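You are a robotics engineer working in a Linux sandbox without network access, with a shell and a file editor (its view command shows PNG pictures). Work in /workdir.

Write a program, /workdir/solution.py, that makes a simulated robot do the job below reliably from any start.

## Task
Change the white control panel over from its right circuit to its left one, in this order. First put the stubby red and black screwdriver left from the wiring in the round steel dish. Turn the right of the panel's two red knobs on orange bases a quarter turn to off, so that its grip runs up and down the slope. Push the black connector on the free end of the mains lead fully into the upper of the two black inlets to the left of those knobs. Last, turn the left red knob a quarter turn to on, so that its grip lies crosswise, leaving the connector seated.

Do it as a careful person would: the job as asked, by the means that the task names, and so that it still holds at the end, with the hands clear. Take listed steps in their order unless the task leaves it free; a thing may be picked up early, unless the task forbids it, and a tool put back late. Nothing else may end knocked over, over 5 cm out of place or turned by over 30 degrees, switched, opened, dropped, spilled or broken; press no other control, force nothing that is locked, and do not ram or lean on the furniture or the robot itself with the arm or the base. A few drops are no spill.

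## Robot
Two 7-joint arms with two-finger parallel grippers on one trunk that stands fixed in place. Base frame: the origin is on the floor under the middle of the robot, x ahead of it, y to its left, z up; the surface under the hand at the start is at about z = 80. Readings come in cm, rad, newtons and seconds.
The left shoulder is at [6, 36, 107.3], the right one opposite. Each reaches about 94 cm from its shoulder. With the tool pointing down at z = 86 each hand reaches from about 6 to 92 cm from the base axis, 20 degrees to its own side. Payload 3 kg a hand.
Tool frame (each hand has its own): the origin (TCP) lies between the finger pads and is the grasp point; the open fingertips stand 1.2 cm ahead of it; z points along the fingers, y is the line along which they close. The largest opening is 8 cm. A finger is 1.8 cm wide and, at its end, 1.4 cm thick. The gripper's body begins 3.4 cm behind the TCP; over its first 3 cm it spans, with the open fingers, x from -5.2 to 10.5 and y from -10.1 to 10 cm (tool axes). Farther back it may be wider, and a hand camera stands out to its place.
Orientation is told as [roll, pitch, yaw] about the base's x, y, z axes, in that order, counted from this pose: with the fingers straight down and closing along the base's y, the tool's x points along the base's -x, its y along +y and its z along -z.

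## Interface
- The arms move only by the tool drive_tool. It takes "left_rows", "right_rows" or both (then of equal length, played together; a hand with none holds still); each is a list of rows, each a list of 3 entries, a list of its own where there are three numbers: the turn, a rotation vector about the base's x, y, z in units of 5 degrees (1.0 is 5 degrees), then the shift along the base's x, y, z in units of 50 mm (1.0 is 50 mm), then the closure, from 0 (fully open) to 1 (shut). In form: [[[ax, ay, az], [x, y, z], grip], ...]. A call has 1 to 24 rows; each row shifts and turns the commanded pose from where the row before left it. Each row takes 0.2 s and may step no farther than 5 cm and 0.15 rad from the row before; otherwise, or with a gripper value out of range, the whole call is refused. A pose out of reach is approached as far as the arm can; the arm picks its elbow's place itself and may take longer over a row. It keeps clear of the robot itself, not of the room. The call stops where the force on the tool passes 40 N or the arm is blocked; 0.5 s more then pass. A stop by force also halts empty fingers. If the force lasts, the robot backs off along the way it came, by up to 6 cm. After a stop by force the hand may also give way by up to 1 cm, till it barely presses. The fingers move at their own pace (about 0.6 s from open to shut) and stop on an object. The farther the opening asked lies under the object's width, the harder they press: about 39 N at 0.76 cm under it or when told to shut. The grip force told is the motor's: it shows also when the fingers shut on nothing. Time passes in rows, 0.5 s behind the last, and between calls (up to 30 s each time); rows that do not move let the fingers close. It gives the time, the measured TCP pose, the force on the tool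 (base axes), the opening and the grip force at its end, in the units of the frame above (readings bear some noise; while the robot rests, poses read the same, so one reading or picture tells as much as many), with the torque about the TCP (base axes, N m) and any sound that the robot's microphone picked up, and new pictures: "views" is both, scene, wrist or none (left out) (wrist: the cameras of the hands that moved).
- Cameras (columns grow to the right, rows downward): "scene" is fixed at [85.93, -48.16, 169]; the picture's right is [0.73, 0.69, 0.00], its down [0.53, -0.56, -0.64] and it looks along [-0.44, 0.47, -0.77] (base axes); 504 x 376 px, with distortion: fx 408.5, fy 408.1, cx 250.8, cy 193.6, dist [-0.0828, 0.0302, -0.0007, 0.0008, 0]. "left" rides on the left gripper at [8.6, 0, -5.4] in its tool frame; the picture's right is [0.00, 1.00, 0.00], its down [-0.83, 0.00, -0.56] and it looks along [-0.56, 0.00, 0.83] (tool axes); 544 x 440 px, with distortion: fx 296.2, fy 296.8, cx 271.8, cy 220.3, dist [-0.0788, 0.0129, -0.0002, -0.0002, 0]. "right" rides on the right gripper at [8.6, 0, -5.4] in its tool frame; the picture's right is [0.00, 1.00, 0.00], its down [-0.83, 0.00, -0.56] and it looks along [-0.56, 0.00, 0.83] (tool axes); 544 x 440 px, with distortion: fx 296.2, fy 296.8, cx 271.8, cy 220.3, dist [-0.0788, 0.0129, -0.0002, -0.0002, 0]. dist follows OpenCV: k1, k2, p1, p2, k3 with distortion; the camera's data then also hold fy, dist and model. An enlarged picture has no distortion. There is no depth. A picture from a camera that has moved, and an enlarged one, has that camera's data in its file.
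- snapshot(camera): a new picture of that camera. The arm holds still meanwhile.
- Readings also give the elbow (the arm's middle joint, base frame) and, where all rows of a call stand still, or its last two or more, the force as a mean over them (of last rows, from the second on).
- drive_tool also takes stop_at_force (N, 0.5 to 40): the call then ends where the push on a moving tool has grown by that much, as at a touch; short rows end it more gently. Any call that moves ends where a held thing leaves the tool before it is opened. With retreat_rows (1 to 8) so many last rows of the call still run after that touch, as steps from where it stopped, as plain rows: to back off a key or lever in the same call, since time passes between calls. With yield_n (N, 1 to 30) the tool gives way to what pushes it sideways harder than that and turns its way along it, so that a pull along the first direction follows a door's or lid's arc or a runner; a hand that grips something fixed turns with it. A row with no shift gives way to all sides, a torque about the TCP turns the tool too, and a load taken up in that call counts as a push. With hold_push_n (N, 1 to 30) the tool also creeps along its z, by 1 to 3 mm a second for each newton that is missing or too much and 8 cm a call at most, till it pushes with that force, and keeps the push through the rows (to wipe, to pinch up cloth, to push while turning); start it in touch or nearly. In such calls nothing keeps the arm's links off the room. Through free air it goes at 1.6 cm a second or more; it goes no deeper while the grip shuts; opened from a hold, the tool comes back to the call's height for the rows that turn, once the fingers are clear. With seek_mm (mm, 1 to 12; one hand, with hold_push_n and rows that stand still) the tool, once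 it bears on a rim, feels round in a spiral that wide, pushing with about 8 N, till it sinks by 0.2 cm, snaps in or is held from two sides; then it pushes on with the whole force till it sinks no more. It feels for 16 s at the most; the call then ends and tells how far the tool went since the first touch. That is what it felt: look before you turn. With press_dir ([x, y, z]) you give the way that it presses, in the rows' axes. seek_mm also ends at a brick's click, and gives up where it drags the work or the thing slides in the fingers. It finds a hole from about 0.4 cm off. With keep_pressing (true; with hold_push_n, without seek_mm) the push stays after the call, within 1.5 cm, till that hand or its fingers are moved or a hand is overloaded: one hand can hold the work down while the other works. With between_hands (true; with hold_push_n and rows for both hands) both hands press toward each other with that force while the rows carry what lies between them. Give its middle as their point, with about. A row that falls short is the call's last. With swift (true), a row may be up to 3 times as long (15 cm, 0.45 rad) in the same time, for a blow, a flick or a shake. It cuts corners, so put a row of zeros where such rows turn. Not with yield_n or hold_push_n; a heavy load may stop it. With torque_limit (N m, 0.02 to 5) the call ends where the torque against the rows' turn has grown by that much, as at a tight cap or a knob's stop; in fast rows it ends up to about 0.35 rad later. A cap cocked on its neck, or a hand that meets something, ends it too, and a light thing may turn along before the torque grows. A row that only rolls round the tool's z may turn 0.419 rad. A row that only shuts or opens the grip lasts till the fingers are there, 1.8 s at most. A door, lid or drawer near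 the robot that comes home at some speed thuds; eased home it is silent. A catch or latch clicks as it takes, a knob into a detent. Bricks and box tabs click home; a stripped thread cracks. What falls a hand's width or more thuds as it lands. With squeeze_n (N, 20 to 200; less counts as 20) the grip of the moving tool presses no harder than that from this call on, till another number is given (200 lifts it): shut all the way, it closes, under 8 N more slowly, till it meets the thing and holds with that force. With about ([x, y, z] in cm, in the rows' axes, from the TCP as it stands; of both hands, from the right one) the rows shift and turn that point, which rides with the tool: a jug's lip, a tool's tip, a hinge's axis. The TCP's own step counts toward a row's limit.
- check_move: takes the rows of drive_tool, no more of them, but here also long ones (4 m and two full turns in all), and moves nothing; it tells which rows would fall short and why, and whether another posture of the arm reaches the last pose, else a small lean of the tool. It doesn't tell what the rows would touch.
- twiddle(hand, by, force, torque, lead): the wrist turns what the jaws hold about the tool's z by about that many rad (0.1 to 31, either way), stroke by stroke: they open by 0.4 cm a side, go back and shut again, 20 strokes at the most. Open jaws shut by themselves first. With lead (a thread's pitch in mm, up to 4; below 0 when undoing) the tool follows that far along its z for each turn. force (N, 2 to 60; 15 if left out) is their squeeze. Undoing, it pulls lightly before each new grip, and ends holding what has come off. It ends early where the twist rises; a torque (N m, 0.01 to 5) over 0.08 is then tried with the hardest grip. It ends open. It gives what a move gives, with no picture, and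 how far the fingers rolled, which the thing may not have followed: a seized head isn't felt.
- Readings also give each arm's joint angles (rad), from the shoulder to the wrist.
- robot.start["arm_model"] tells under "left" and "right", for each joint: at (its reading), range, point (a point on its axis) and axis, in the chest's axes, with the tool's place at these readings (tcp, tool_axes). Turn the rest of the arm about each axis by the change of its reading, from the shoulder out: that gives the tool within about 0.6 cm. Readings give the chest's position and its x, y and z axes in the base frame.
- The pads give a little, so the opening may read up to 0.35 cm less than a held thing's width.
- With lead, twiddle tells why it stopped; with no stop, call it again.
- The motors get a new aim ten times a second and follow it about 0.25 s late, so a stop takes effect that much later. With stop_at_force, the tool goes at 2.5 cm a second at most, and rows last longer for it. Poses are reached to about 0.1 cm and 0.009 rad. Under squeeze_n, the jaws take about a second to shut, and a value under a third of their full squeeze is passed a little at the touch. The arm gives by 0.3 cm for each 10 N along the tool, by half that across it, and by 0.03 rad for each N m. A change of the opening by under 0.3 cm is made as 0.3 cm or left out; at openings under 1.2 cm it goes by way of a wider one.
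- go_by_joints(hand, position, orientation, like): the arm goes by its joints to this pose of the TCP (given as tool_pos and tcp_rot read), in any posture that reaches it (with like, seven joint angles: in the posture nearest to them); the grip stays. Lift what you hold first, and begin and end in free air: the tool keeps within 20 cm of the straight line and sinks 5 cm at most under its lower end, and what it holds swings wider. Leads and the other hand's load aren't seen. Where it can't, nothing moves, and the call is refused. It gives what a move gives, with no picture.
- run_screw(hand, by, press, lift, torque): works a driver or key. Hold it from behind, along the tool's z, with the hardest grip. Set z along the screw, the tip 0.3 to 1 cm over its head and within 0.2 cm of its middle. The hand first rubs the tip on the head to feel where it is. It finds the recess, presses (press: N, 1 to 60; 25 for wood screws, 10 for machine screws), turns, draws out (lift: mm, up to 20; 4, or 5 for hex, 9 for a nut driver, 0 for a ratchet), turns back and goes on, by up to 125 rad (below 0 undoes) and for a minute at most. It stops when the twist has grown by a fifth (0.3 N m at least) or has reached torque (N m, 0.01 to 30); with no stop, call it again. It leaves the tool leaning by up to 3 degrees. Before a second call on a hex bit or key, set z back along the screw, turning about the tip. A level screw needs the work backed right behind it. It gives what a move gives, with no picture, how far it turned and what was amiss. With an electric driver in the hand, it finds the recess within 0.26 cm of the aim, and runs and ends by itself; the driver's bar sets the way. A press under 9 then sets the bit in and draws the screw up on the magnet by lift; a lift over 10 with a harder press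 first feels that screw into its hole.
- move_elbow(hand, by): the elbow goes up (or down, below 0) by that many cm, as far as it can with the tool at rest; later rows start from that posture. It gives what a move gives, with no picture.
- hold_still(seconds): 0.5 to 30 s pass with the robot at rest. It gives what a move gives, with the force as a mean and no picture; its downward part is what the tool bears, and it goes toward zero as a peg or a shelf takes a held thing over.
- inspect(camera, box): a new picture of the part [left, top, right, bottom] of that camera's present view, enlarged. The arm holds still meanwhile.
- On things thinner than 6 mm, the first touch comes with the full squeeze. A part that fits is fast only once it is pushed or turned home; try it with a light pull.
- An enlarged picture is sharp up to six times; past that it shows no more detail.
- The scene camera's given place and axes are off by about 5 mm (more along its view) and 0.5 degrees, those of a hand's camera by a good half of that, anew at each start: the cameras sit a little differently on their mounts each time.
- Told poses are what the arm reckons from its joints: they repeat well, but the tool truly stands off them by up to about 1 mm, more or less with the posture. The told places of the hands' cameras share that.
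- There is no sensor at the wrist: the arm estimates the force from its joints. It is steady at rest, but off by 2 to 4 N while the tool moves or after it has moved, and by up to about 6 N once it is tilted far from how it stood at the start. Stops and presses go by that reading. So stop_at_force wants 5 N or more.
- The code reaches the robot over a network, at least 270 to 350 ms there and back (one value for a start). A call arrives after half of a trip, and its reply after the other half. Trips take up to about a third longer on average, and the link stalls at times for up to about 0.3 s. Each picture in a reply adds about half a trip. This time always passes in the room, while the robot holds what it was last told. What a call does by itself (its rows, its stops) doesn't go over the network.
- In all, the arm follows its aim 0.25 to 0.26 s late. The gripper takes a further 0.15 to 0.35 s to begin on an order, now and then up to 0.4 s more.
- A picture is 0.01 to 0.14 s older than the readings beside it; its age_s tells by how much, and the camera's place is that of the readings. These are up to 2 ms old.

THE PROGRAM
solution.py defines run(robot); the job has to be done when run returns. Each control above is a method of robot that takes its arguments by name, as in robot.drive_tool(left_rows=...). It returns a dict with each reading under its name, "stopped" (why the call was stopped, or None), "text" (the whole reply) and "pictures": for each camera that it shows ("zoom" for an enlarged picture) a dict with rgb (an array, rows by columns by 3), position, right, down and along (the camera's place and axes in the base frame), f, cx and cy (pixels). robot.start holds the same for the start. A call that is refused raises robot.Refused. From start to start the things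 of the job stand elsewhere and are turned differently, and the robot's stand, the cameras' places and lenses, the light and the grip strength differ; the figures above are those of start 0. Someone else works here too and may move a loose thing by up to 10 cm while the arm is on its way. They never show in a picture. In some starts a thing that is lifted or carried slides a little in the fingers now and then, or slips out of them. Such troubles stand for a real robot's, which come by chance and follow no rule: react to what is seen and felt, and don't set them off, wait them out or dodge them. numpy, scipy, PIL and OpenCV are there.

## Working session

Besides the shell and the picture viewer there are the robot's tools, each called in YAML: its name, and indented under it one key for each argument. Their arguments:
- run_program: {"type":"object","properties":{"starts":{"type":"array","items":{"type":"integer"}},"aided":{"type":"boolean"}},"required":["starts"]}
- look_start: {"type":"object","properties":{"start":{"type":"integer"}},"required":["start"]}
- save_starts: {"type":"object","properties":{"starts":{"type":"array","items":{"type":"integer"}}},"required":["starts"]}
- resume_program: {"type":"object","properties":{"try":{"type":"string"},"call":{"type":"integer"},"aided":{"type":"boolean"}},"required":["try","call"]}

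Start 0 reads:
clock: 0.0
left_tool_pos: [59.18, 18.43, 127.06]
left_tcp_rot: [0.0, 0.0, 0.0]
left_ft_force: [0.0, 0.0, 0.0]
left_ft_torque: [0.0, 0.0, 0.0]
left_width: 8.01
left_grasp_force: 0.0
left_joint angles: [0.236, 0.024, 0.084, 1.525, -0.002, 1.592, 0.321]
left_elbow: [14.59, 33.21, 138.69]
right_tool_pos: [44.7, -34.16, 122.32]
right_tcp_rot: [0.0, 0.002, 0.0]
right_ft_force: [0.0, 0.0, 0.0]
right_ft_torque: [0.0, 0.0, 0.0]
right_width: 8.01
right_grasp_force: 0.0
right_joint angles: [0.03, -0.538, 0.014, 2.208, 0.007, 1.471, 0.04]
right_elbow: [-3.11, -36.2, 138.69]
chest position: [0.0, -0.01, 107.31]
chest axes: [[1.0, 0.0, 0.0], [0.0, 1.0, 0.0], [0.0, 0.0, 1.0]]
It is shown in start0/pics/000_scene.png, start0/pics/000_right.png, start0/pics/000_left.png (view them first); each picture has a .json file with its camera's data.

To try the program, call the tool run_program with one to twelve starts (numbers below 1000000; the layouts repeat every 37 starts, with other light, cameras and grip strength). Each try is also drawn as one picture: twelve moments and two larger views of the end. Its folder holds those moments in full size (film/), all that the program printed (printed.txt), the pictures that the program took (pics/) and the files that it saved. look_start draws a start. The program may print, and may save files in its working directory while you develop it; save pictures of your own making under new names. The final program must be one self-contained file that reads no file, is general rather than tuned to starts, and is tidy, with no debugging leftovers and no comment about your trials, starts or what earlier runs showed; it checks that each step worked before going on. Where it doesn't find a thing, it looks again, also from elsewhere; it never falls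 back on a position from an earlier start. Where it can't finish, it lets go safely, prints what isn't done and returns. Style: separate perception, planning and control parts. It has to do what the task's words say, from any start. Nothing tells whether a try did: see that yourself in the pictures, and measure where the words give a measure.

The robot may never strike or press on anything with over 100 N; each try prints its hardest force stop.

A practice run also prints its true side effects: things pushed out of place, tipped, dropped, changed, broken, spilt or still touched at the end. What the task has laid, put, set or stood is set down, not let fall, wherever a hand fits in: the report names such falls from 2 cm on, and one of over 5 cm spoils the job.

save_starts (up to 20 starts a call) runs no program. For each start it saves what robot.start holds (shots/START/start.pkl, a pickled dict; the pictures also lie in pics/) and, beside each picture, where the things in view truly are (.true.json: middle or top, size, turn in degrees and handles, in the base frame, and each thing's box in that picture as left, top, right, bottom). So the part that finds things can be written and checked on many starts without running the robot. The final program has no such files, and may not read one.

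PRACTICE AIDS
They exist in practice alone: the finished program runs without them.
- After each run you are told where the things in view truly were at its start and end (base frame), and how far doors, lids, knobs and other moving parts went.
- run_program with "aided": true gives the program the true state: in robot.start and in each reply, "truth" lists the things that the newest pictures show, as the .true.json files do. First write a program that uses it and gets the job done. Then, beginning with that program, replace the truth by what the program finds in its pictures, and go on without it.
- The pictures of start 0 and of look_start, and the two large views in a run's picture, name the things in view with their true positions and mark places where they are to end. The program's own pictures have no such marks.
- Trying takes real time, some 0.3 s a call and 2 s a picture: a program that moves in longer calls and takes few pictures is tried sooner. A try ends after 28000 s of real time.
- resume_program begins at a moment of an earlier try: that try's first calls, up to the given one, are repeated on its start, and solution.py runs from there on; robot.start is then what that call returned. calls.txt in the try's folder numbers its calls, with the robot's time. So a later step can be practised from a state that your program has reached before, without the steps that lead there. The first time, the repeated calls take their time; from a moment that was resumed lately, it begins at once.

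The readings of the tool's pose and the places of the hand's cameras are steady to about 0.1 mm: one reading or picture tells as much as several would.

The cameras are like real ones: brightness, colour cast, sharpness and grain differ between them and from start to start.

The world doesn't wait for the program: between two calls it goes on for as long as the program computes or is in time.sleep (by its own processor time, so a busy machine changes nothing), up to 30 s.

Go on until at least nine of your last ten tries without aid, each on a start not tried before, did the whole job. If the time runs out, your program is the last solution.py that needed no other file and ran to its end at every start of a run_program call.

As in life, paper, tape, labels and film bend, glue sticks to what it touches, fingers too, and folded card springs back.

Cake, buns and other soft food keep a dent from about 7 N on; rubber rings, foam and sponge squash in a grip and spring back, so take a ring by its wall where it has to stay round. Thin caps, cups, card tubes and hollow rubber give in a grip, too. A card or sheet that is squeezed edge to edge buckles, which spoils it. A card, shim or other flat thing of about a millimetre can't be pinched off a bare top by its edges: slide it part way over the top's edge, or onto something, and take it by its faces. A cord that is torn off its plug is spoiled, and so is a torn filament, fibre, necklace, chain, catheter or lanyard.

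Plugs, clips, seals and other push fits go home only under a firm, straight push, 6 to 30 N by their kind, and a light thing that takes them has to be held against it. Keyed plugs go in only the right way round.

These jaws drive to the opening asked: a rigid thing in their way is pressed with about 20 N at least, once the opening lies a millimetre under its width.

```bash
cd /workdir; ls -laR . | head -50; cat start0/pics/*.json; nproc; free -g; python3 -c "import cv2, numpy, scipy, sys; print(sys.version, cv2.__version__, numpy.__version__, scipy.__version__)"; pip list 2>/dev/null
```

```text
.:
total 16
drwxr-xr-x  4 agent agent 4096 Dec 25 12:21 .
drwxr-xr-x 22 root  root  4096 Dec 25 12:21 ..
drwxr-xr-x  2 agent agent 4096 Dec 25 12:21 pics
drwxr-xr-x  3 agent agent 4096 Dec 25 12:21 start0

./pics:
total 8
drwxr-xr-x 2 agent agent 4096 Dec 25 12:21 .
drwxr-xr-x 4 agent agent 4096 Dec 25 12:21 ..

./start0:
total 12
drwxr-xr-x 3 agent agent 4096 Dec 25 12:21 .
drwxr-xr-x 4 agent agent 4096 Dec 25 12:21 ..
drwxr-xr-x 2 agent agent 4096 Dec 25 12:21 pics

./start0/pics:
total 980
drwxr-xr-x 2 agent agent   4096 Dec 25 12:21 .
drwxr-xr-x 3 agent agent   4096 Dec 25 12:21 ..
-rw-r--r-- 1 agent agent    272 Jan  1  1970 000_left.json
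-rw-r--r-- 1 agent agent 334113 Jan  1  1970 000_left.png
-rw-r--r-- 1 agent agent    276 Jan  1  1970 000_right.json
-rw-r--r-- 1 agent agent 333409 Jan  1  1970 000_right.png
-rw-r--r-- 1 agent agent    274 Jan  1  1970 000_scene.json
-rw-r--r-- 1 agent agent 310849 Jan  1  1970 000_scene.png
{"position": [50.59, 18.54, 132.44], "right": [0.0013, 1.0, 0.0003], "down": [0.8264, -0.0013, 0.563], "along": [0.563, -0.0005, -0.8264], "f": 296.2, "cx": 271.8, "cy": 220.3, "fy": 296.8, "dist": [-0.0788, 0.0129, -0.0002, -0.0002, 0], "model": "radial", "age_s": 0.118}{"position": [35.87, -34.18, 127.69], "right": [0.0006, 1.0, -0.0007], "down": [0.8271, -0.0002, 0.5621], "along": [0.5621, -0.0009, -0.8271], "f": 296.2, "cx": 271.8, "cy": 220.3, "fy": 296.8, "dist": [-0.0788, 0.0129, -0.0002, -0.0002, 0], "model": "radial", "age_s": 0.126}{"position": [85.93, -48.16, 169.0], "right": [0.7268, 0.6868, 0.0], "down": [0.5256, -0.5562, -0.6437], "along": [-0.4421, 0.4679, -0.7653], "f": 408.5, "cx": 250.8, "cy": 193.6, "fy": 408.1, "dist": [-0.0828, 0.0302, -0.0007, 0.0008, 0], "model": "radial", "age_s": 0.104}2
               total        used        free      shared  buff/cache   available
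Mem:               3           0           3           0           0           3
Swap:              0           0           0
3.13.15 (main, Aug  5 2026, 12:25:43) [GCC 15.3.0] 4.12.0 2.3.5 1.16.1
```

View /workdir/start0/pics/000_scene.png

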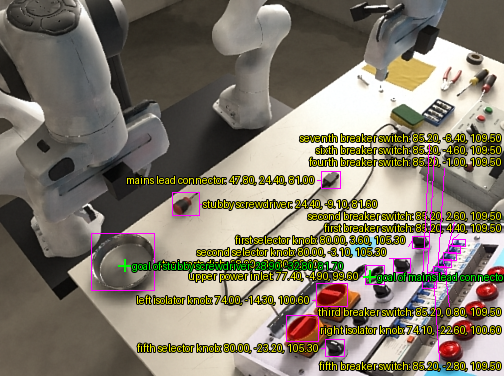

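View /workdir/start0/pics/000_right.png

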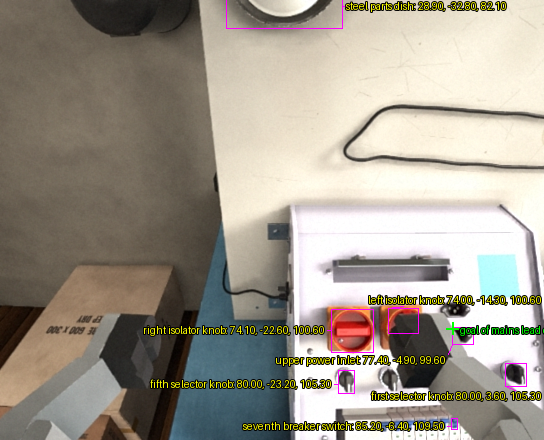

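View /workdir/start0/pics/000_left.png

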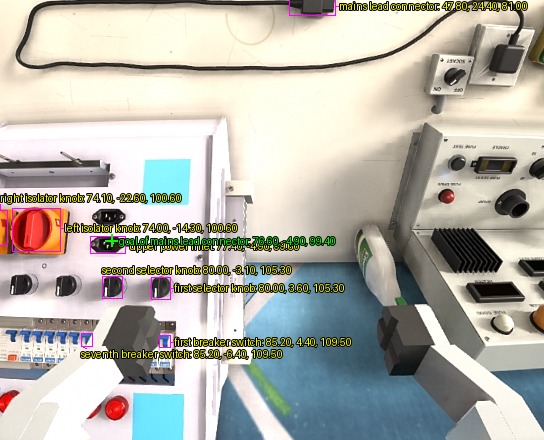

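save_starts:
  starts: [0,1,2,3,4,5,6,7,8,9,10,11,12,13,14,15,16,17,18,19]

```text
shots/0: start.pkl, pics/000_scene.true.json, pics/000_right.true.json, pics/000_left.true.json
shots/1: start.pkl, pics/000_scene.true.json, pics/000_right.true.json, pics/000_left.true.json
shots/2: start.pkl, pics/000_scene.true.json, pics/000_right.true.json, pics/000_left.true.json
shots/3: start.pkl, pics/000_scene.true.json, pics/000_right.true.json, pics/000_left.true.json
shots/4: start.pkl, pics/000_scene.true.json, pics/000_right.true.json, pics/000_left.true.json
shots/5: start.pkl, pics/000_scene.true.json, pics/000_right.true.json, pics/000_left.true.json
shots/6: start.pkl, pics/000_scene.true.json, pics/000_right.true.json, pics/000_left.true.json
shots/7: start.pkl, pics/000_scene.true.json, pics/000_right.true.json, pics/000_left.true.json
shots/8: start.pkl, pics/000_scene.true.json, pics/000_right.true.json, pics/000_left.true.json
shots/9: start.pkl, pics/000_scene.true.json, pics/000_right.true.json, pics/000_left.true.json
shots/10: start.pkl, pics/000_scene.true.json, pics/000_right.true.json, pics/000_left.true.json
shots/11: start.pkl, pics/000_scene.true.json, pics/000_right.true.json, pics/000_left.true.json
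shots/12: start.pkl, pics/000_scene.true.json, pics/000_right.true.json, pics/000_left.true.json
shots/13: start.pkl, pics/000_scene.true.json, pics/000_right.true.json, pics/000_left.true.json
shots/14: start.pkl, pics/000_scene.true.json, pics/000_right.true.json, pics/000_left.true.json
shots/15: start.pkl, pics/000_scene.true.json, pics/000_right.true.json, pics/000_left.true.json
shots/16: start.pkl, pics/000_scene.true.json, pics/000_right.true.json, pics/000_left.true.json
shots/17: start.pkl, pics/000_scene.true.json, pics/000_right.true.json, pics/000_left.true.json
shots/18: start.pkl, pics/000_scene.true.json, pics/000_right.true.json, pics/000_left.true.json
shots/19: start.pkl, pics/000_scene.true.json, pics/000_right.true.json, pics/000_left.true.json
```

look_start:
  start: 1

```text
clock: 0.0
left_tool_pos: [45.67, 16.11, 125.79]
left_tcp_rot: [0.001, 0.0, -0.002]
left_ft_force: [0.0, 0.0, 0.0]
left_ft_torque: [0.0, 0.0, 0.0]
left_width: 7.99
left_grasp_force: 0.1
left_joint angles: [0.271, -0.356, 0.155, 1.962, 0.052, 1.532, 0.412]
left_elbow: [2.39, 35.68, 139.83]
right_tool_pos: [45.39, -25.26, 130.31]
right_tcp_rot: [0.0, 0.0, 0.0]
right_ft_force: [0.0, 0.0, 0.0]
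right_ft_torque: [0.0, 0.0, 0.0]
right_width: 7.99
right_grasp_force: 0.1
right_joint angles: [0.138, -0.428, 0.094, 1.909, 0.038, 1.658, 0.227]
right_elbow: [0.31, -36.02, 139.5]
chest position: [0.02, -0.0, 107.29]
chest axes: [[1.0, 0.0, 0.0], [0.0, 1.0, 0.0], [0.0, 0.0, 1.0]]
pictures: runs/002_start1/pics/000_scene.png, runs/002_start1/pics/000_right.png, runs/002_start1/pics/000_left.png
```

save_starts:
  starts: [20,21,22,23,24,25,26,27,28,29,30,31,32,33,34,35,36]

```text
shots/20: start.pkl, pics/000_scene.true.json, pics/000_right.true.json, pics/000_left.true.json
shots/21: start.pkl, pics/000_scene.true.json, pics/000_right.true.json, pics/000_left.true.json
shots/22: start.pkl, pics/000_scene.true.json, pics/000_right.true.json, pics/000_left.true.json
shots/23: start.pkl, pics/000_scene.true.json, pics/000_right.true.json, pics/000_left.true.json
shots/24: start.pkl, pics/000_scene.true.json, pics/000_right.true.json, pics/000_left.true.json
shots/25: start.pkl, pics/000_scene.true.json, pics/000_right.true.json, pics/000_left.true.json
shots/26: start.pkl, pics/000_scene.true.json, pics/000_right.true.json, pics/000_left.true.json
shots/27: start.pkl, pics/000_scene.true.json, pics/000_right.true.json, pics/000_left.true.json
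shots/28: start.pkl, pics/000_scene.true.json, pics/000_right.true.json, pics/000_left.true.json
shots/29: start.pkl, pics/000_scene.true.json, pics/000_right.true.json, pics/000_left.true.json
shots/30: start.pkl, pics/000_scene.true.json, pics/000_right.true.json, pics/000_left.true.json
shots/31: start.pkl, pics/000_scene.true.json, pics/000_right.true.json, pics/000_left.true.json
shots/32: start.pkl, pics/000_scene.true.json, pics/000_right.true.json, pics/000_left.true.json
shots/33: start.pkl, pics/000_scene.true.json, pics/000_right.true.json, pics/000_left.true.json
shots/34: start.pkl, pics/000_scene.true.json, pics/000_right.true.json, pics/000_left.true.json
shots/35: start.pkl, pics/000_scene.true.json, pics/000_right.true.json, pics/000_left.true.json
shots/36: start.pkl, pics/000_scene.true.json, pics/000_right.true.json, pics/000_left.true.json
```

```bash
cd /workdir; ls shots/0 shots/0/pics; cat shots/0/pics/*.true.json; python3 -c "
import pickle
s=pickle.load(open('shots/0/start.pkl','rb'))
for k,v in s.items():
    if k=='pictures':
        for c,p in v.items(): print(c,{a:(b if a!='rgb' else b.shape) for a,b in p.items()})
    else: print(k,repr(v))
"
```

```text
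shots/0:
pics
start.pkl

shots/0/pics:
000_left.json
000_left.png
000_left.true.json
000_right.json
000_right.png
000_right.true.json
000_scene.json
000_scene.png
000_scene.true.json
{"time_s": 0.0, "things": [{"name": "stubby screwdriver", "centre": [24.4, -9.1, 81.6], "size": [9.5, 3.6, 3.3], "yaw": 99.0, "tilt": 0, "foot_top_z": [80.0, 83.3], "handles": [[24.8, -11.7, 81.6]]}, {"name": "steel parts dish", "centre": [28.9, -32.8, 82.1], "size": [15.0, 14.6, 4.2], "yaw": 91.0, "tilt": 0, "foot_top_z": [80.0, 84.2]}, {"name": "right isolator knob", "centre": [74.1, -22.6, 100.6], "handles": [[73.5, -22.6, 101.1]], "moves": "turns", "axis": [0.69, 0.0, -0.72], "pivot": [74.2, -22.6, 100.4], "now": 90.0, "shut_open": [0.0, 90.0], "box": [-11, 210, 7, 245]}, {"name": "mains lead connector", "centre": [47.8, 24.4, 81.0], "size": [2.8, 2.0, 6.5], "yaw": 0.0, "tilt": 90, "foot_top_z": [80.0, 82.0], "box": [289, -10, 335, 15]}, {"name": "upper power inlet", "centre": [77.4, -4.9, 99.6], "size": [5.0, 2.4, 2.1], "yaw": -90.0, "tilt": 44, "foot_top_z": [98.0, 101.2], "box": [90, 236, 125, 253]}, {"name": "left isolator knob", "centre": [74.0, -14.3, 100.6], "handles": [[73.5, -14.3, 101.1]], "moves": "turns", "axis": [0.69, 0.0, -0.72], "pivot": [74.2, -14.3, 100.4], "now": 0.0, "shut_open": [0.0, 90.0], "box": [12, 208, 60, 251]}, {"name": "first selector knob", "centre": [80.0, 3.6, 105.3], "handles": [[79.5, 3.6, 105.7]], "moves": "turns", "axis": [0.69, 0.0, -0.72], "pivot": [80.3, 3.6, 104.9], "now": 0.0, "shut_open": [0.0, 45.0], "box": [151, 277, 170, 299]}, {"name": "first breaker switch", "centre": [85.2, 4.4, 109.5], "handles": [[85.0, 4.4, 109.5]], "moves": "turns", "axis": [0.0, 1.0, 0.0], "pivot": [86.3, 4.4, 109.3], "now": -0.0, "shut_open": [0.0, 76.0], "box": [159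, 335, 170, 347]}, {"name": "second breaker switch", "centre": [85.2, 2.6, 109.5], "handles": [[85.0, 2.6, 109.5]], "moves": "turns", "axis": [0.0, 1.0, 0.0], "pivot": [86.3, 2.6, 109.3], "now": -0.0, "shut_open": [0.0, 76.0]}, {"name": "third breaker switch", "centre": [85.2, 0.8, 109.5], "handles": [[85.0, 0.8, 109.5]], "moves": "turns", "axis": [0.0, 1.0, 0.0], "pivot": [86.3, 0.8, 109.3], "now": -0.0, "shut_open": [0.0, 76.0]}, {"name": "fourth breaker switch", "centre": [85.2, -1.0, 109.5], "handles": [[85.0, -1.0, 109.5]], "moves": "turns", "axis": [0.0, 1.0, 0.0], "pivot": [86.3, -1.0, 109.3], "now": -0.0, "shut_open": [0.0, 76.0]}, {"name": "second selector knob", "centre": [80.0, -3.1, 105.3], "handles": [[79.5, -3.1, 105.7]], "moves": "turns", "axis": [0.69, 0.0, -0.72], "pivot": [80.3, -3.1, 104.9], "now": 0.0, "shut_open": [0.0, 45.0], "box": [102, 276, 122, 298]}, {"name": "fifth breaker switch", "centre": [85.2, -2.8, 109.5], "handles": [[85.0, -2.8, 109.5]], "moves": "turns", "axis": [0.0, 1.0, 0.0], "pivot": [86.3, -2.8, 109.3], "now": -0.0, "shut_open": [0.0, 76.0]}, {"name": "sixth breaker switch", "centre": [85.2, -4.6, 109.5], "handles": [[85.0, -4.6, 109.5]], "moves": "turns", "axis": [0.0, 1.0, 0.0], "pivot": [86.3, -4.6, 109.3], "now": -0.0, "shut_open": [0.0, 76.0]}, {"name": "seventh breaker switch", "centre": [85.2, -6.4, 109.5], "handles": [[85.0, -6.4, 109.5]], "moves": "turns", "axis": [0.0, 1.0, 0.0], "pivot": [86.3, -6.4, 109.3], "now": -0.0, "shut_open": [0.0, 76.0], "box": [81, 333, 92, 346]}, {"name": "fifth selector knob", "centre": [80.0, -23.2, 105.3], "handles": [[79.5, -23.2, 105.7]], "moves": "turns", "axis": [0.69, 0.0, -0.72], "pivot": [80.3, -23.2, 104.9], "now": 0.0, "shut_open": [0.0, 45.0]}]}{"time_s": 0.0, "things": [{"name":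 "stubby screwdriver", "centre": [24.4, -9.1, 81.6], "size": [9.5, 3.6, 3.3], "yaw": 99.0, "tilt": 0, "foot_top_z": [80.0, 83.3], "handles": [[24.8, -11.7, 81.6]]}, {"name": "steel parts dish", "centre": [28.9, -32.8, 82.1], "size": [15.0, 14.6, 4.2], "yaw": 91.0, "tilt": 0, "foot_top_z": [80.0, 84.2], "box": [226, -15, 342, 28]}, {"name": "right isolator knob", "centre": [74.1, -22.6, 100.6], "handles": [[73.5, -22.6, 101.1]], "moves": "turns", "axis": [0.69, 0.0, -0.72], "pivot": [74.2, -22.6, 100.4], "now": 90.0, "shut_open": [0.0, 90.0], "box": [331, 309, 373, 352]}, {"name": "mains lead connector", "centre": [47.8, 24.4, 81.0], "size": [2.8, 2.0, 6.5], "yaw": 0.0, "tilt": 90, "foot_top_z": [80.0, 82.0]}, {"name": "upper power inlet", "centre": [77.4, -4.9, 99.6], "size": [5.0, 2.4, 2.1], "yaw": -90.0, "tilt": 44, "foot_top_z": [98.0, 101.2], "box": [452, 327, 473, 344]}, {"name": "left isolator knob", "centre": [74.0, -14.3, 100.6], "handles": [[73.5, -14.3, 101.1]], "moves": "turns", "axis": [0.69, 0.0, -0.72], "pivot": [74.2, -14.3, 100.4], "now": 0.0, "shut_open": [0.0, 90.0], "box": [388, 308, 418, 333]}, {"name": "first selector knob", "centre": [80.0, 3.6, 105.3], "handles": [[79.5, 3.6, 105.7]], "moves": "turns", "axis": [0.69, 0.0, -0.72], "pivot": [80.3, 3.6, 104.9], "now": 0.0, "shut_open": [0.0, 45.0], "box": [505, 363, 526, 386]}, {"name": "first breaker switch", "centre": [85.2, 4.4, 109.5], "handles": [[85.0, 4.4, 109.5]], "moves": "turns", "axis": [0.0, 1.0, 0.0], "pivot": [86.3, 4.4, 109.3], "now": -0.0, "shut_open": [0.0, 76.0]}, {"name": "second breaker switch", "centre": [85.2, 2.6, 109.5], "handles": [[85.0, 2.6, 109.5]], "moves": "turns", "axis": [0.0, 1.0, 0.0], "pivot": [86.3, 2.6, 109.3], "now": -0.0, "shut_open": [0.0, 76.0]}, {"name": "third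 breaker switch", "centre": [85.2, 0.8, 109.5], "handles": [[85.0, 0.8, 109.5]], "moves": "turns", "axis": [0.0, 1.0, 0.0], "pivot": [86.3, 0.8, 109.3], "now": -0.0, "shut_open": [0.0, 76.0]}, {"name": "fourth breaker switch", "centre": [85.2, -1.0, 109.5], "handles": [[85.0, -1.0, 109.5]], "moves": "turns", "axis": [0.0, 1.0, 0.0], "pivot": [86.3, -1.0, 109.3], "now": -0.0, "shut_open": [0.0, 76.0]}, {"name": "second selector knob", "centre": [80.0, -3.1, 105.3], "handles": [[79.5, -3.1, 105.7]], "moves": "turns", "axis": [0.69, 0.0, -0.72], "pivot": [80.3, -3.1, 104.9], "now": 0.0, "shut_open": [0.0, 45.0]}, {"name": "fifth breaker switch", "centre": [85.2, -2.8, 109.5], "handles": [[85.0, -2.8, 109.5]], "moves": "turns", "axis": [0.0, 1.0, 0.0], "pivot": [86.3, -2.8, 109.3], "now": -0.0, "shut_open": [0.0, 76.0]}, {"name": "sixth breaker switch", "centre": [85.2, -4.6, 109.5], "handles": [[85.0, -4.6, 109.5]], "moves": "turns", "axis": [0.0, 1.0, 0.0], "pivot": [86.3, -4.6, 109.3], "now": -0.0, "shut_open": [0.0, 76.0]}, {"name": "seventh breaker switch", "centre": [85.2, -6.4, 109.5], "handles": [[85.0, -6.4, 109.5]], "moves": "turns", "axis": [0.0, 1.0, 0.0], "pivot": [86.3, -6.4, 109.3], "now": -0.0, "shut_open": [0.0, 76.0], "box": [451, 418, 457, 429]}, {"name": "fifth selector knob", "centre": [80.0, -23.2, 105.3], "handles": [[79.5, -23.2, 105.7]], "moves": "turns", "axis": [0.69, 0.0, -0.72], "pivot": [80.3, -23.2, 104.9], "now": 0.0, "shut_open": [0.0, 45.0], "box": [338, 370, 354, 393]}]}{"time_s": 0.0, "things": [{"name": "stubby screwdriver", "centre": [24.4, -9.1, 81.6], "size": [9.5, 3.6, 3.3], "yaw": 99.0, "tilt": 0, "foot_top_z": [80.0, 83.3], "handles": [[24.8, -11.7, 81.6]], "box": [172, 192, 199, 215]}, {"name": "steel parts dish", "centre": [28.9,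 -32.8, 82.1], "size": [15.0, 14.6, 4.2], "yaw": 91.0, "tilt": 0, "foot_top_z": [80.0, 84.2], "box": [91, 233, 154, 290]}, {"name": "right isolator knob", "centre": [74.1, -22.6, 100.6], "handles": [[73.5, -22.6, 101.1]], "moves": "turns", "axis": [0.69, 0.0, -0.72], "pivot": [74.2, -22.6, 100.4], "now": 90.0, "shut_open": [0.0, 90.0], "box": [286, 315, 318, 341]}, {"name": "mains lead connector", "centre": [47.8, 24.4, 81.0], "size": [2.8, 2.0, 6.5], "yaw": 0.0, "tilt": 90, "foot_top_z": [80.0, 82.0], "box": [321, 171, 340, 188]}, {"name": "upper power inlet", "centre": [77.4, -4.9, 99.6], "size": [5.0, 2.4, 2.1], "yaw": -90.0, "tilt": 44, "foot_top_z": [98.0, 101.2], "box": [365, 265, 384, 284]}, {"name": "left isolator knob", "centre": [74.0, -14.3, 100.6], "handles": [[73.5, -14.3, 101.1]], "moves": "turns", "axis": [0.69, 0.0, -0.72], "pivot": [74.2, -14.3, 100.4], "now": 0.0, "shut_open": [0.0, 90.0], "box": [316, 283, 347, 306]}, {"name": "first selector knob", "centre": [80.0, 3.6, 105.3], "handles": [[79.5, 3.6, 105.7]], "moves": "turns", "axis": [0.69, 0.0, -0.72], "pivot": [80.3, 3.6, 104.9], "now": 0.0, "shut_open": [0.0, 45.0], "box": [412, 236, 429, 248]}, {"name": "first breaker switch", "centre": [85.2, 4.4, 109.5], "handles": [[85.0, 4.4, 109.5]], "moves": "turns", "axis": [0.0, 1.0, 0.0], "pivot": [86.3, 4.4, 109.3], "now": -0.0, "shut_open": [0.0, 76.0], "box": [452, 239, 465, 246]}, {"name": "second breaker switch", "centre": [85.2, 2.6, 109.5], "handles": [[85.0, 2.6, 109.5]], "moves": "turns", "axis": [0.0, 1.0, 0.0], "pivot": [86.3, 2.6, 109.3], "now": -0.0, "shut_open": [0.0, 76.0], "box": [448, 245, 460, 253]}, {"name": "third breaker switch", "centre": [85.2, 0.8, 109.5], "handles": [[85.0, 0.8, 109.5]], "moves": "turns", "axis": [0.0, 1.0, 0.0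], "pivot": [86.3, 0.8, 109.3], "now": -0.0, "shut_open": [0.0, 76.0], "box": [443, 252, 456, 260]}, {"name": "fourth breaker switch", "centre": [85.2, -1.0, 109.5], "handles": [[85.0, -1.0, 109.5]], "moves": "turns", "axis": [0.0, 1.0, 0.0], "pivot": [86.3, -1.0, 109.3], "now": -0.0, "shut_open": [0.0, 76.0], "box": [438, 259, 451, 267]}, {"name": "second selector knob", "centre": [80.0, -3.1, 105.3], "handles": [[79.5, -3.1, 105.7]], "moves": "turns", "axis": [0.69, 0.0, -0.72], "pivot": [80.3, -3.1, 104.9], "now": 0.0, "shut_open": [0.0, 45.0], "box": [393, 258, 410, 272]}, {"name": "fifth breaker switch", "centre": [85.2, -2.8, 109.5], "handles": [[85.0, -2.8, 109.5]], "moves": "turns", "axis": [0.0, 1.0, 0.0], "pivot": [86.3, -2.8, 109.3], "now": -0.0, "shut_open": [0.0, 76.0], "box": [433, 266, 446, 274]}, {"name": "sixth breaker switch", "centre": [85.2, -4.6, 109.5], "handles": [[85.0, -4.6, 109.5]], "moves": "turns", "axis": [0.0, 1.0, 0.0], "pivot": [86.3, -4.6, 109.3], "now": -0.0, "shut_open": [0.0, 76.0], "box": [427, 272, 441, 281]}, {"name": "seventh breaker switch", "centre": [85.2, -6.4, 109.5], "handles": [[85.0, -6.4, 109.5]], "moves": "turns", "axis": [0.0, 1.0, 0.0], "pivot": [86.3, -6.4, 109.3], "now": -0.0, "shut_open": [0.0, 76.0], "box": [422, 280, 436, 288]}, {"name": "fifth selector knob", "centre": [80.0, -23.2, 105.3], "handles": [[79.5, -23.2, 105.7]], "moves": "turns", "axis": [0.69, 0.0, -0.72], "pivot": [80.3, -23.2, 104.9], "now": 0.0, "shut_open": [0.0, 45.0], "box": [325, 339, 344, 356]}]}stopped None
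text 'clock: 0.0\nleft_tool_pos: [59.18, 18.43, 127.06]\nleft_tcp_rot: [0.0, 0.0, 0.0]\nleft_ft_force: [0.0, 0.0, 0.0]\nleft_ft_torque: [0.0, 0.0, 0.0]\nleft_width: 8.01\nleft_grasp_force: 0.0\nleft_joint angles: [0.236, 0.024, 0.084, 1.525, -0.002, 1.592, 0.321]\nleft_elbow: [14.59, 33.21, 138.69]\nright_tool_pos: [44.7, -34.16, 122.32]\nright_tcp_rot: [0.0, 0.002, 0.0]\nright_ft_force: [0.0, 0.0, 0.0]\nright_ft_torque: [0.0, 0.0, 0.0]\nright_width: 8.01\nright_grasp_force: 0.0\nright_joint angles: [0.03, -0.538, 0.014, 2.208, 0.007, 1.471, 0.04]\nright_elbow: [-3.11, -36.2, 138.69]\nchest position: [0.0, -0.01, 107.31]\nchest axes: [[1.0, 0.0, 0.0], [0.0, 1.0, 0.0], [0.0, 0.0, 1.0]]'
clock 0.0
left_tool_pos [59.18, 18.43, 127.06]
left_tcp_rot [0.0, 0.0, 0.0]
left_ft_force [0.0, 0.0, 0.0]
left_ft_torque [0.0, 0.0, 0.0]
left_width 8.01
left_grasp_force 0.0
left_joint angles [0.236, 0.024, 0.084, 1.525, -0.002, 1.592, 0.321]
left_elbow [14.59, 33.21, 138.69]
right_tool_pos [44.7, -34.16, 122.32]
right_tcp_rot [0.0, 0.002, 0.0]
right_ft_force [0.0, 0.0, 0.0]
right_ft_torque [0.0, 0.0, 0.0]
right_width 8.01
right_grasp_force 0.0
right_joint angles [0.03, -0.538, 0.014, 2.208, 0.007, 1.471, 0.04]
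right_elbow [-3.11, -36.2, 138.69]
chest position [0.0, -0.01, 107.31]
chest axes [[1.0, 0.0, 0.0], [0.0, 1.0, 0.0], [0.0, 0.0, 1.0]]
scene {'position': array([ 85.93, -48.16, 169.  ]), 'right': array([0.7268, 0.6868, 0.    ]), 'down': array([ 0.5256, -0.5562, -0.6437]), 'along': array([-0.4421,  0.4679, -0.7653]), 'f': 408.5, 'cx': 250.8, 'cy': 193.6, 'fy': 408.1, 'dist': array([-0.0828,  0.0302, -0.0007,  0.0008,  0.    ]), 'model': 'radial', 'age_s': 0.104, 'rgb': (376, 504, 3)}
right {'position': array([ 35.87, -34.18, 127.69]), 'right': array([ 6.e-04,  1.e+00, -7.e-04]), 'down': array([ 8.271e-01, -2.000e-04,  5.621e-01]), 'along': array([ 0.5621, -0.0009, -0.8271]), 'f': 296.2, 'cx': 271.8, 'cy': 220.3, 'fy': 296.8, 'dist': array([-0.0788,  0.0129, -0.0002, -0.0002,  0.    ]), 'model': 'radial', 'age_s': 0.126, 'rgb': (440, 544, 3)}
left {'position': array([ 50.59,  18.54, 132.44]), 'right': array([1.3e-03, 1.0e+00, 3.0e-04]), 'down': array([ 0.8264, -0.0013,  0.563 ]), 'along': array([ 5.630e-01, -5.000e-04, -8.264e-01]), 'f': 296.2, 'cx': 271.8, 'cy': 220.3, 'fy': 296.8, 'dist': array([-0.0788,  0.0129, -0.0002, -0.0002,  0.    ]), 'model': 'radial', 'age_s': 0.118, 'rgb': (440, 544, 3)}
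arm_model {'left': {'at': [0.23649, 0.02391, 0.0843, 1.52577, -0.00227, 1.59191, 0.32027], 'range': [[-2.86234, 2.86234], [-1.72788, 1.72788], [-2.86234, 2.86234], [0.10472, 3.03687], [-2.86234, 2.86234], [-0.57596, 3.12414], [-3.64774, 2.07694]], 'point': [[6.0, 36.0, 0.0], [6.0, 36.0, 0.0], [6.73, 35.82, 31.59], [14.56, 33.22, 31.39], [50.83, 21.19, 40.46], [50.83, 21.19, 40.46], [59.19, 18.42, 29.76]], 'axis': [[0.0, 0.0, -1.0], [0.2343, 0.9722, 0.0], [-0.0232, 0.0056, -0.9997], [0.3153, 0.949, -0.002], [-0.9488, 0.3152, -0.0212], [0.3152, 0.949, 0.0003], [-0.0002, -0.0003, 1.0]], 'slides': [False, False, False, False, False, False, False], 'tcp': [59.19, 18.42, 19.76], 'tool_axes': [[-1.0, 0.0004, -0.0002], [0.0004, 1.0, 0.0003], [0.0002, 0.0003, -1.0]]}, 'right': {'at': [0.02967, -0.53739, 0.01344, 2.20837, 0.00663, 1.47131, 0.04049], 'range': [[-2.86234, 2.86234], [-1.72788, 1.72788], [-2.86234, 2.86234], [0.10472, 3.03687], [-2.86234, 2.86234], [-0.57596, 3.12414], [-3.64774, 2.07694]], 'point': [[6.0, -36.0, 0.0], [6.0, -36.0, 0.0], [-10.17, -36.48, 27.15], [-3.09, -36.16, 31.37], [35.91, -34.52, 35.73], [35.91, -34.52, 35.73], [44.7, -34.17, 25.02]], 'axis': [[0.0, 0.0, 1.0], [-0.0296, 0.9996, 0.0], [-0.5116, -0.0151, 0.8591], [-0.0412, 0.9991, -0.0069], [0.9942, 0.0403, -0.1002], [-0.0405, 0.9992, -0.0004], [-0.0009, -0.0004, -1.0]], 'slides': [False, False, False, False, False, False, False], 'tcp': [44.69, -34.17, 15.02], 'tool_axes': [[-1.0, 0.0, 0.0009], [0.0, 1.0, -0.0004], [-0.0009, -0.0004, -1.0]]}}
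```

```bash
cd /workdir; cat > summ.py <<'E'
import json,pickle,numpy as np
for s in range(37):
    t=json.load(open(f'shots/{s}/pics/000_scene.true.json'))['things']
    d={x['name']:x for x in t}
    st=pickle.load(open(f'shots/{s}/start.pkl','rb'))
    def g(n,*k):
        x=d.get(n)
        return None if x is None else [x.get(a) for a in k]
    print(s,'SD',g('stubby screwdriver','centre','yaw','handles'),'dish',g('steel parts dish','centre'),'conn',g('mains lead connector','centre','yaw','tilt'))
    print('    RK',g('right isolator knob','pivot','axis','now'),'LK',g('left isolator knob','pivot','now'),'inlet',g('upper power inlet','centre','yaw','tilt'), st['left_tool_pos'],st['right_tool_pos'],st['scene']['position'] if 'scene' in st else st['pictures']['scene']['position'])
    others=[n for n in d if not any(k in n for k in ['breaker','selector','isolator','stubby','steel parts','mains lead c','upper power'])]
    if others: print('    ',others)
E
python3 summ.py
```

```text
0 SD [[24.4, -9.1, 81.6], 99.0, [[24.8, -11.7, 81.6]]] dish [[28.9, -32.8, 82.1]] conn [[47.8, 24.4, 81.0], 0.0, 90]
    RK [[74.2, -22.6, 100.4], [0.69, 0.0, -0.72], 90.0] LK [[74.2, -14.3, 100.4], 0.0] inlet [[77.4, -4.9, 99.6], -90.0, 44] [59.18, 18.43, 127.06] [44.7, -34.16, 122.32] [ 85.93 -48.16 169.  ]
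1 SD [[24.5, -7.7, 81.6], 27.0, [[22.2, -8.9, 81.6]]] dish [[40.3, -28.1, 82.1]] conn [[47.8, 29.4, 81.0], 0.0, 90]
    RK [[74.2, -17.6, 100.4], [0.69, 0.0, -0.72], 90.0] LK [[74.2, -9.3, 100.4], 0.0] inlet [[77.4, 0.1, 99.6], -90.0, 44] [45.67, 16.11, 125.79] [45.39, -25.26, 130.31] [ 80.73 -54.19 165.43]
2 SD [[40.8, 5.5, 81.6], -71.0, [[39.9, 7.9, 81.6]]] dish [[34.4, -21.5, 82.1]] conn [[52.8, 34.4, 81.0], 0.0, 90]
    RK [[79.2, -12.6, 100.4], [0.69, 0.0, -0.72], 90.0] LK [[79.2, -4.3, 100.4], 0.0] inlet [[82.4, 5.1, 99.6], -90.0, 44] [55.08, 30.37, 129.21] [52.04, -20.65, 122.43] [ 86.57  54.5  164.42]
     ['steel armature plate', 'earth leakage switch', 'supply changeover knob']
3 SD [[48.6, 11.4, 81.6], 50.0, [[46.9, 9.4, 81.6]]] dish [[43.7, -22.4, 82.1]] conn [[57.8, 39.4, 81.0], 0.0, 90]
    RK [[84.2, -7.6, 100.4], [0.69, 0.0, -0.72], 90.0] LK [[84.2, 0.7, 100.4], 0.0] inlet [[87.4, 10.1, 99.6], -90.0, 44] [47.18, 23.15, 129.08] [56.71, -16.76, 127.69] [ 85.63 -49.29 168.09]
     ['earth leakage switch']
4 SD [[39.6, 10.9, 81.6], -82.0, [[39.2, 13.5, 81.6]]] dish [[49.0, -19.1, 82.1]] conn [[57.8, 39.4, 81.0], 0.0, 90]
    RK [[84.2, -7.6, 100.4], [0.69, 0.0, -0.72], 90.0] LK [[84.2, 0.7, 100.4], 0.0] inlet [[87.4, 10.1, 99.6], -90.0, 44] [49.63, 22.8, 131.66] [58.84, -24.25, 125.26] [ 96.37  32.56 177.52]
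     ['supply changeover knob']
5 SD [[44.9, 5.1, 81.6], -43.0, [[43.0, 6.9, 81.6]]] dish [[29.4, 1.1, 82.1]] conn [[52.8, 34.4, 81.0], 0.0, 90]
    RK [[79.2, -12.6, 100.4], [0.69, 0.0, -0.72], 90.0] LK [[79.2, -4.3, 100.4], 0.0] inlet [[82.4, 5.1, 99.6], -90.0, 44] [44.33, 26.88, 132.46] [52.14, -20.28, 124.57] [ 91.02  65.29 160.51]
     ['steel armature plate', 'earth leakage switch', 'orange earth leakage test button', 'supply changeover knob']
6 SD [[45.3, -2.0, 81.6], -127.0, [[46.9, 0.1, 81.6]]] dish [[42.9, -16.5, 82.1]] conn [[52.8, 29.4, 81.0], 0.0, 90]
    RK [[79.2, -17.6, 100.4], [0.69, 0.0, -0.72], 90.0] LK [[79.2, -9.3, 100.4], 0.0] inlet [[82.4, 0.1, 99.6], -90.0, 44] [60.87, 26.99, 127.11] [46.0, -24.01, 127.21] [ 88.55  37.71 176.17]
     ['spray bottle trigger']
7 SD [[30.9, 38.9, 81.6], -83.0, [[30.6, 41.5, 81.6]]] dish [[33.0, 3.6, 82.1]] conn [[52.8, 54.4, 81.0], 0.0, 90]
    RK [[79.2, 7.4, 100.4], [0.69, 0.0, -0.72], 90.0] LK [[79.2, 15.7, 100.4], 0.0] inlet [[82.4, 25.1, 99.6], -90.0, 44] [42.82, 49.37, 126.06] [48.5, 1.74, 128.26] [ 85.85 -13.61 176.86]
8 SD [[32.7, -5.5, 81.6], -133.0, [[34.5, -3.6, 81.6]]] dish [[30.5, -23.2, 82.1]] conn [[47.8, 29.4, 81.0], 0.0, 90]
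    RK [[74.2, -17.6, 100.4], [0.69, 0.0, -0.72], 90.0] LK [[74.2, -9.3, 100.4], 0.0] inlet [[77.4, 0.1, 99.6], -90.0, 44] [61.62, 19.36, 125.66] [45.2, -27.89, 127.36] [ 84.35 -60.7  152.93]
9 SD [[41.3, -1.4, 81.6], -110.0, [[42.2, 1.0, 81.6]]] dish [[34.0, -24.6, 82.1]] conn [[52.8, 34.4, 81.0], 0.0, 90]
    RK [[79.2, -12.6, 100.4], [0.69, 0.0, -0.72], 90.0] LK [[79.2, -4.3, 100.4], 0.0] inlet [[82.4, 5.1, 99.6], -90.0, 44] [54.12, 23.68, 124.44] [51.7, -21.94, 128.83] [ 90.94 -35.96 171.84]
10 SD [[44.0, 0.9, 81.6], -173.0, [[46.6, 1.2, 81.6]]] dish [[31.9, -22.6, 82.1]] conn [[52.8, 34.4, 81.0], 0.0, 90]
    RK [[79.2, -12.6, 100.4], [0.69, 0.0, -0.72], 90.0] LK [[79.2, -4.3, 100.4], 0.0] inlet [[82.4, 5.1, 99.6], -90.0, 44] [63.25, 23.82, 125.23] [62.23, -19.55, 126.68] [ 12.94 -68.89 149.21]
     ['earth leakage switch']
11 SD [[46.8, 5.9, 81.6], 59.0, [[45.5, 3.7, 81.6]]] dish [[32.6, -18.5, 82.1]] conn [[52.8, 24.4, 81.0], 0.0, 90]
    RK [[79.2, -22.6, 100.4], [0.69, 0.0, -0.72], 90.0] LK [[79.2, -14.3, 100.4], 0.0] inlet [[82.4, -4.9, 99.6], -90.0, 44] [52.48, 22.4, 123.31] [54.69, -28.66, 127.52] [ 89.07  52.66 164.94]
     ['earth leakage switch', 'steel armature plate', 'orange earth leakage test button']
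12 SD [[32.3, -2.0, 81.6], 89.0, [[32.3, -4.6, 81.6]]] dish [[35.2, -26.6, 82.1]] conn [[52.8, 34.4, 81.0], 0.0, 90]
    RK [[79.2, -12.6, 100.4], [0.69, 0.0, -0.72], 90.0] LK [[79.2, -4.3, 100.4], 0.0] inlet [[82.4, 5.1, 99.6], -90.0, 44] [54.36, 23.45, 129.43] [46.03, -15.31, 132.95] [ 89.9  -52.68 163.51]
13 SD [[32.5, 6.2, 81.6], -54.0, [[31.0, 8.3, 81.6]]] dish [[41.9, -15.8, 82.1]] conn [[52.8, 34.4, 81.0], 0.0, 90]
    RK [[79.2, -12.6, 100.4], [0.69, 0.0, -0.72], 90.0] LK [[79.2, -4.3, 100.4], 0.0] inlet [[82.4, 5.1, 99.6], -90.0, 44] [51.9, 22.04, 122.76] [51.6, -19.03, 122.23] [ 47.76  84.49 150.77]
     ['steel armature plate', 'earth leakage switch']
14 SD [[24.6, 13.1, 81.6], 41.0, [[22.7, 11.4, 81.6]]] dish [[29.4, -11.0, 82.1]] conn [[47.8, 29.4, 81.0], 0.0, 90]
    RK [[74.2, -17.6, 100.4], [0.69, 0.0, -0.72], 90.0] LK [[74.2, -9.3, 100.4], 0.0] inlet [[77.4, 0.1, 99.6], -90.0, 44] [49.57, 26.47, 124.14] [50.32, -26.03, 127.72] [ 93.39 -53.4  152.31]
     ['earth leakage switch', 'orange earth leakage test button']
15 SD [[38.2, 16.5, 81.6], -118.0, [[39.4, 18.8, 81.6]]] dish [[32.9, -7.1, 82.1]] conn [[52.8, 34.4, 81.0], 0.0, 90]
    RK [[79.2, -12.6, 100.4], [0.69, 0.0, -0.72], 90.0] LK [[79.2, -4.3, 100.4], 0.0] inlet [[82.4, 5.1, 99.6], -90.0, 44] [46.8, 30.61, 123.74] [59.85, -20.09, 124.84] [ 44.91 -59.36 165.53]
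     ['earth leakage switch', 'orange earth leakage test button', 'steel armature plate']
16 SD [[51.4, -12.5, 81.6], -94.0, [[51.6, -9.9, 81.6]]] dish [[47.2, -32.9, 82.1]] conn [[62.8, 14.4, 81.0], 0.0, 90]
    RK [[89.2, -32.6, 100.4], [0.69, 0.0, -0.72], 90.0] LK [[89.2, -24.3, 100.4], 0.0] inlet [[92.4, -14.9, 99.6], -90.0, 44] [58.72, 11.54, 122.35] [48.35, -30.18, 129.77] [ 70.9  -83.59 155.75]
     ['mains lead']
17 SD [[40.0, 6.7, 81.6], 148.0, [[42.2, 5.3, 81.6]]] dish [[44.5, -13.7, 82.1]] conn [[57.8, 29.4, 81.0], 0.0, 90]
    RK [[84.2, -17.6, 100.4], [0.69, 0.0, -0.72], 90.0] LK [[84.2, -9.3, 100.4], 0.0] inlet [[87.4, 0.1, 99.6], -90.0, 44] [53.52, 27.18, 129.65] [47.43, -22.78, 129.13] [ 74.05 -44.61 177.56]
18 SD [[34.2, -0.7, 81.6], 176.0, [[36.8, -0.9, 81.6]]] dish [[39.2, -20.1, 82.1]] conn [[57.8, 39.4, 81.0], 0.0, 90]
    RK [[84.2, -7.6, 100.4], [0.69, 0.0, -0.72], 90.0] LK [[84.2, 0.7, 100.4], 0.0] inlet [[87.4, 10.1, 99.6], -90.0, 44] [49.81, 26.08, 133.14] [59.87, -20.51, 126.11] [ 94.28  48.53 171.35]
     ['earth leakage switch', 'steel armature plate', 'supply changeover knob', 'orange earth leakage test button']
19 SD [[41.5, -4.9, 81.6], -76.0, [[40.9, -2.4, 81.6]]] dish [[27.4, -22.4, 82.1]] conn [[47.8, 29.4, 81.0], 0.0, 90]
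    RK [[74.2, -17.6, 100.4], [0.69, 0.0, -0.72], 90.0] LK [[74.2, -9.3, 100.4], 0.0] inlet [[77.4, 0.1, 99.6], -90.0, 44] [58.92, 25.03, 132.3] [51.87, -26.49, 126.08] [ 90.18 -55.87 153.79]
     ['earth leakage switch']
20 SD [[31.3, 12.0, 81.6], -148.0, [[33.5, 13.4, 81.6]]] dish [[34.7, -13.8, 82.1]] conn [[47.8, 29.4, 81.0], 0.0, 90]
    RK [[74.2, -17.6, 100.4], [0.69, 0.0, -0.72], 90.0] LK [[74.2, -9.3, 100.4], 0.0] inlet [[77.4, 0.1, 99.6], -90.0, 44] [58.5, 22.08, 131.02] [48.55, -21.09, 129.37] [ 61.83 108.77 171.3 ]
     ['earth leakage switch']
21 SD [[24.2, 8.8, 81.6], 174.0, [[26.8, 8.6, 81.6]]] dish [[32.4, -13.1, 82.1]] conn [[47.8, 29.4, 81.0], 0.0, 90]
    RK [[74.2, -17.6, 100.4], [0.69, 0.0, -0.72], 90.0] LK [[74.2, -9.3, 100.4], 0.0] inlet [[77.4, 0.1, 99.6], -90.0, 44] [59.3, 27.02, 124.4] [52.19, -21.73, 132.24] [ 47.99 -73.58 153.24]
22 SD [[40.8, 14.7, 81.6], 122.0, [[42.2, 12.5, 81.6]]] dish [[34.9, -13.5, 82.1]] conn [[47.8, 29.4, 81.0], 0.0, 90]
    RK [[74.2, -17.6, 100.4], [0.69, 0.0, -0.72], 90.0] LK [[74.2, -9.3, 100.4], 0.0] inlet [[77.4, 0.1, 99.6], -90.0, 44] [48.75, 23.79, 125.02] [55.83, -28.49, 130.44] [ 12.53  72.48 147.73]
     ['earth leakage switch', 'orange earth leakage test button']
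23 SD [[35.8, -7.8, 81.6], -74.0, [[35.1, -5.3, 81.6]]] dish [[29.8, -22.1, 82.1]] conn [[47.8, 39.4, 81.0], 0.0, 90]
    RK [[74.2, -7.6, 100.4], [0.69, 0.0, -0.72], 90.0] LK [[74.2, 0.7, 100.4], 0.0] inlet [[77.4, 10.1, 99.6], -90.0, 44] [53.54, 30.39, 132.39] [46.66, -13.22, 124.24] [ 87.71 -56.94 151.98]
     ['steel armature plate']
24 SD [[23.9, -0.9, 81.6], 47.0, [[22.1, -2.8, 81.6]]] dish [[27.6, -25.3, 82.1]] conn [[47.8, 24.4, 81.0], 0.0, 90]
    RK [[74.2, -22.6, 100.4], [0.69, 0.0, -0.72], 90.0] LK [[74.2, -14.3, 100.4], 0.0] inlet [[77.4, -4.9, 99.6], -90.0, 44] [65.55, 24.09, 124.5] [49.82, -33.81, 125.34] [  36.17 -110.36  173.45]
     ['spray bottle trigger']
25 SD [[45.6, 4.2, 81.6], 46.0, [[43.8, 2.3, 81.6]]] dish [[36.7, -19.8, 82.1]] conn [[52.8, 34.4, 81.0], 0.0, 90]
    RK [[79.2, -12.6, 100.4], [0.69, 0.0, -0.72], 90.0] LK [[79.2, -4.3, 100.4], 0.0] inlet [[82.4, 5.1, 99.6], -90.0, 44] [53.11, 18.0, 130.71] [51.2, -16.95, 132.44] [ 78.82  73.15 148.9 ]
26 SD [[33.4, 12.0, 81.6], 12.0, [[30.9, 11.4, 81.6]]] dish [[35.4, -9.8, 82.1]] conn [[47.8, 34.4, 81.0], 0.0, 90]
    RK [[74.2, -12.6, 100.4], [0.69, 0.0, -0.72], 90.0] LK [[74.2, -4.3, 100.4], 0.0] inlet [[77.4, 5.1, 99.6], -90.0, 44] [60.8, 27.22, 129.02] [54.4, -23.01, 132.39] [ 35.5  -68.33 151.14]
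27 SD [[24.0, -11.9, 81.6], 56.0, [[22.5, -14.0, 81.6]]] dish [[38.2, -37.0, 82.1]] conn [[47.8, 24.4, 81.0], 0.0, 90]
    RK [[74.2, -22.6, 100.4], [0.69, 0.0, -0.72], 90.0] LK [[74.2, -14.3, 100.4], 0.0] inlet [[77.4, -4.9, 99.6], -90.0, 44] [55.55, 7.05, 127.15] [44.51, -30.72, 124.13] [ 75.14  46.81 166.79]
28 SD [[31.2, 11.3, 81.6], -88.0, [[31.1, 13.9, 81.6]]] dish [[37.8, -11.6, 82.1]] conn [[47.8, 29.4, 81.0], 0.0, 90]
    RK [[74.2, -17.6, 100.4], [0.69, 0.0, -0.72], 90.0] LK [[74.2, -9.3, 100.4], 0.0] inlet [[77.4, 0.1, 99.6], -90.0, 44] [52.47, 27.12, 128.09] [50.39, -18.34, 126.76] [ 42.41  77.61 162.75]
     ['earth leakage switch', 'steel armature plate', 'orange earth leakage test button']
29 SD [[47.1, 16.4, 81.6], -4.0, [[44.5, 16.6, 81.6]]] dish [[50.5, -19.8, 82.1]] conn [[57.8, 39.4, 81.0], 0.0, 90]
    RK [[84.2, -7.6, 100.4], [0.69, 0.0, -0.72], 90.0] LK [[84.2, 0.7, 100.4], 0.0] inlet [[87.4, 10.1, 99.6], -90.0, 44] [49.91, 21.86, 131.26] [56.55, -22.61, 122.71] [ 94.37  40.76 176.62]
     ['steel armature plate', 'supply changeover knob']
30 SD [[40.3, -8.2, 81.6], 139.0, [[42.3, -9.9, 81.6]]] dish [[34.5, -37.7, 82.1]] conn [[52.8, 24.4, 81.0], 0.0, 90]
    RK [[79.2, -22.6, 100.4], [0.69, 0.0, -0.72], 90.0] LK [[79.2, -14.3, 100.4], 0.0] inlet [[82.4, -4.9, 99.6], -90.0, 44] [50.39, 17.03, 122.35] [55.21, -32.94, 131.14] [ 79.85  46.95 165.98]
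     ['mains lead', 'earth leakage switch']
31 SD [[32.5, 4.9, 81.6], -87.0, [[32.4, 7.5, 81.6]]] dish [[34.4, -27.5, 82.1]] conn [[52.8, 34.4, 81.0], 0.0, 90]
    RK [[79.2, -12.6, 100.4], [0.69, 0.0, -0.72], 90.0] LK [[79.2, -4.3, 100.4], 0.0] inlet [[82.4, 5.1, 99.6], -90.0, 44] [60.05, 23.53, 128.27] [63.96, -22.44, 122.38] [ 49.03 -74.37 153.67]
     ['earth leakage switch', 'orange earth leakage test button', 'supply changeover knob']
32 SD [[24.5, -5.0, 81.6], -39.0, [[22.5, -3.4, 81.6]]] dish [[34.8, -28.6, 82.1]] conn [[47.8, 24.4, 81.0], 0.0, 90]
    RK [[74.2, -22.6, 100.4], [0.69, 0.0, -0.72], 90.0] LK [[74.2, -14.3, 100.4], 0.0] inlet [[77.4, -4.9, 99.6], -90.0, 44] [47.53, 9.34, 132.76] [54.4, -35.08, 132.0] [ 75.58  62.64 153.02]
     ['earth leakage switch', 'orange earth leakage test button']
33 SD [[42.3, -2.5, 81.6], -81.0, [[41.9, 0.1, 81.6]]] dish [[31.3, -21.0, 82.1]] conn [[52.8, 34.4, 81.0], 0.0, 90]
    RK [[79.2, -12.6, 100.4], [0.69, 0.0, -0.72], 90.0] LK [[79.2, -4.3, 100.4], 0.0] inlet [[82.4, 5.1, 99.6], -90.0, 44] [44.25, 19.92, 130.01] [53.53, -17.78, 123.89] [ 82.52  38.91 178.84]
     ['steel armature plate', 'earth leakage switch', 'orange earth leakage test button']
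34 SD [[29.3, 9.1, 81.6], -3.0, [[26.7, 9.2, 81.6]]] dish [[37.0, -11.4, 82.1]] conn [[47.8, 34.4, 81.0], 0.0, 90]
    RK [[74.2, -12.6, 100.4], [0.69, 0.0, -0.72], 90.0] LK [[74.2, -4.3, 100.4], 0.0] inlet [[77.4, 5.1, 99.6], -90.0, 44] [55.51, 28.97, 123.61] [46.6, -13.6, 132.34] [ 40.19 -64.37 159.17]
35 SD [[43.7, -10.0, 81.6], 89.0, [[43.7, -12.6, 81.6]]] dish [[46.9, -36.5, 82.1]] conn [[52.8, 24.4, 81.0], 0.0, 90]
    RK [[79.2, -22.6, 100.4], [0.69, 0.0, -0.72], 90.0] LK [[79.2, -14.3, 100.4], 0.0] inlet [[82.4, -4.9, 99.6], -90.0, 44] [57.94, 9.53, 127.8] [50.58, -36.14, 130.82] [ 91.18 -72.6  147.69]
36 SD [[39.0, 3.0, 81.6], -2.0, [[36.4, 3.1, 81.6]]] dish [[37.1, -31.6, 82.1]] conn [[47.8, 24.4, 81.0], 0.0, 90]
    RK [[74.2, -22.6, 100.4], [0.69, 0.0, -0.72], 90.0] LK [[74.2, -14.3, 100.4], 0.0] inlet [[77.4, -4.9, 99.6], -90.0, 44] [47.22, 11.04, 133.18] [44.14, -32.08, 129.76] [ 85.72  33.74 172.2 ]
```

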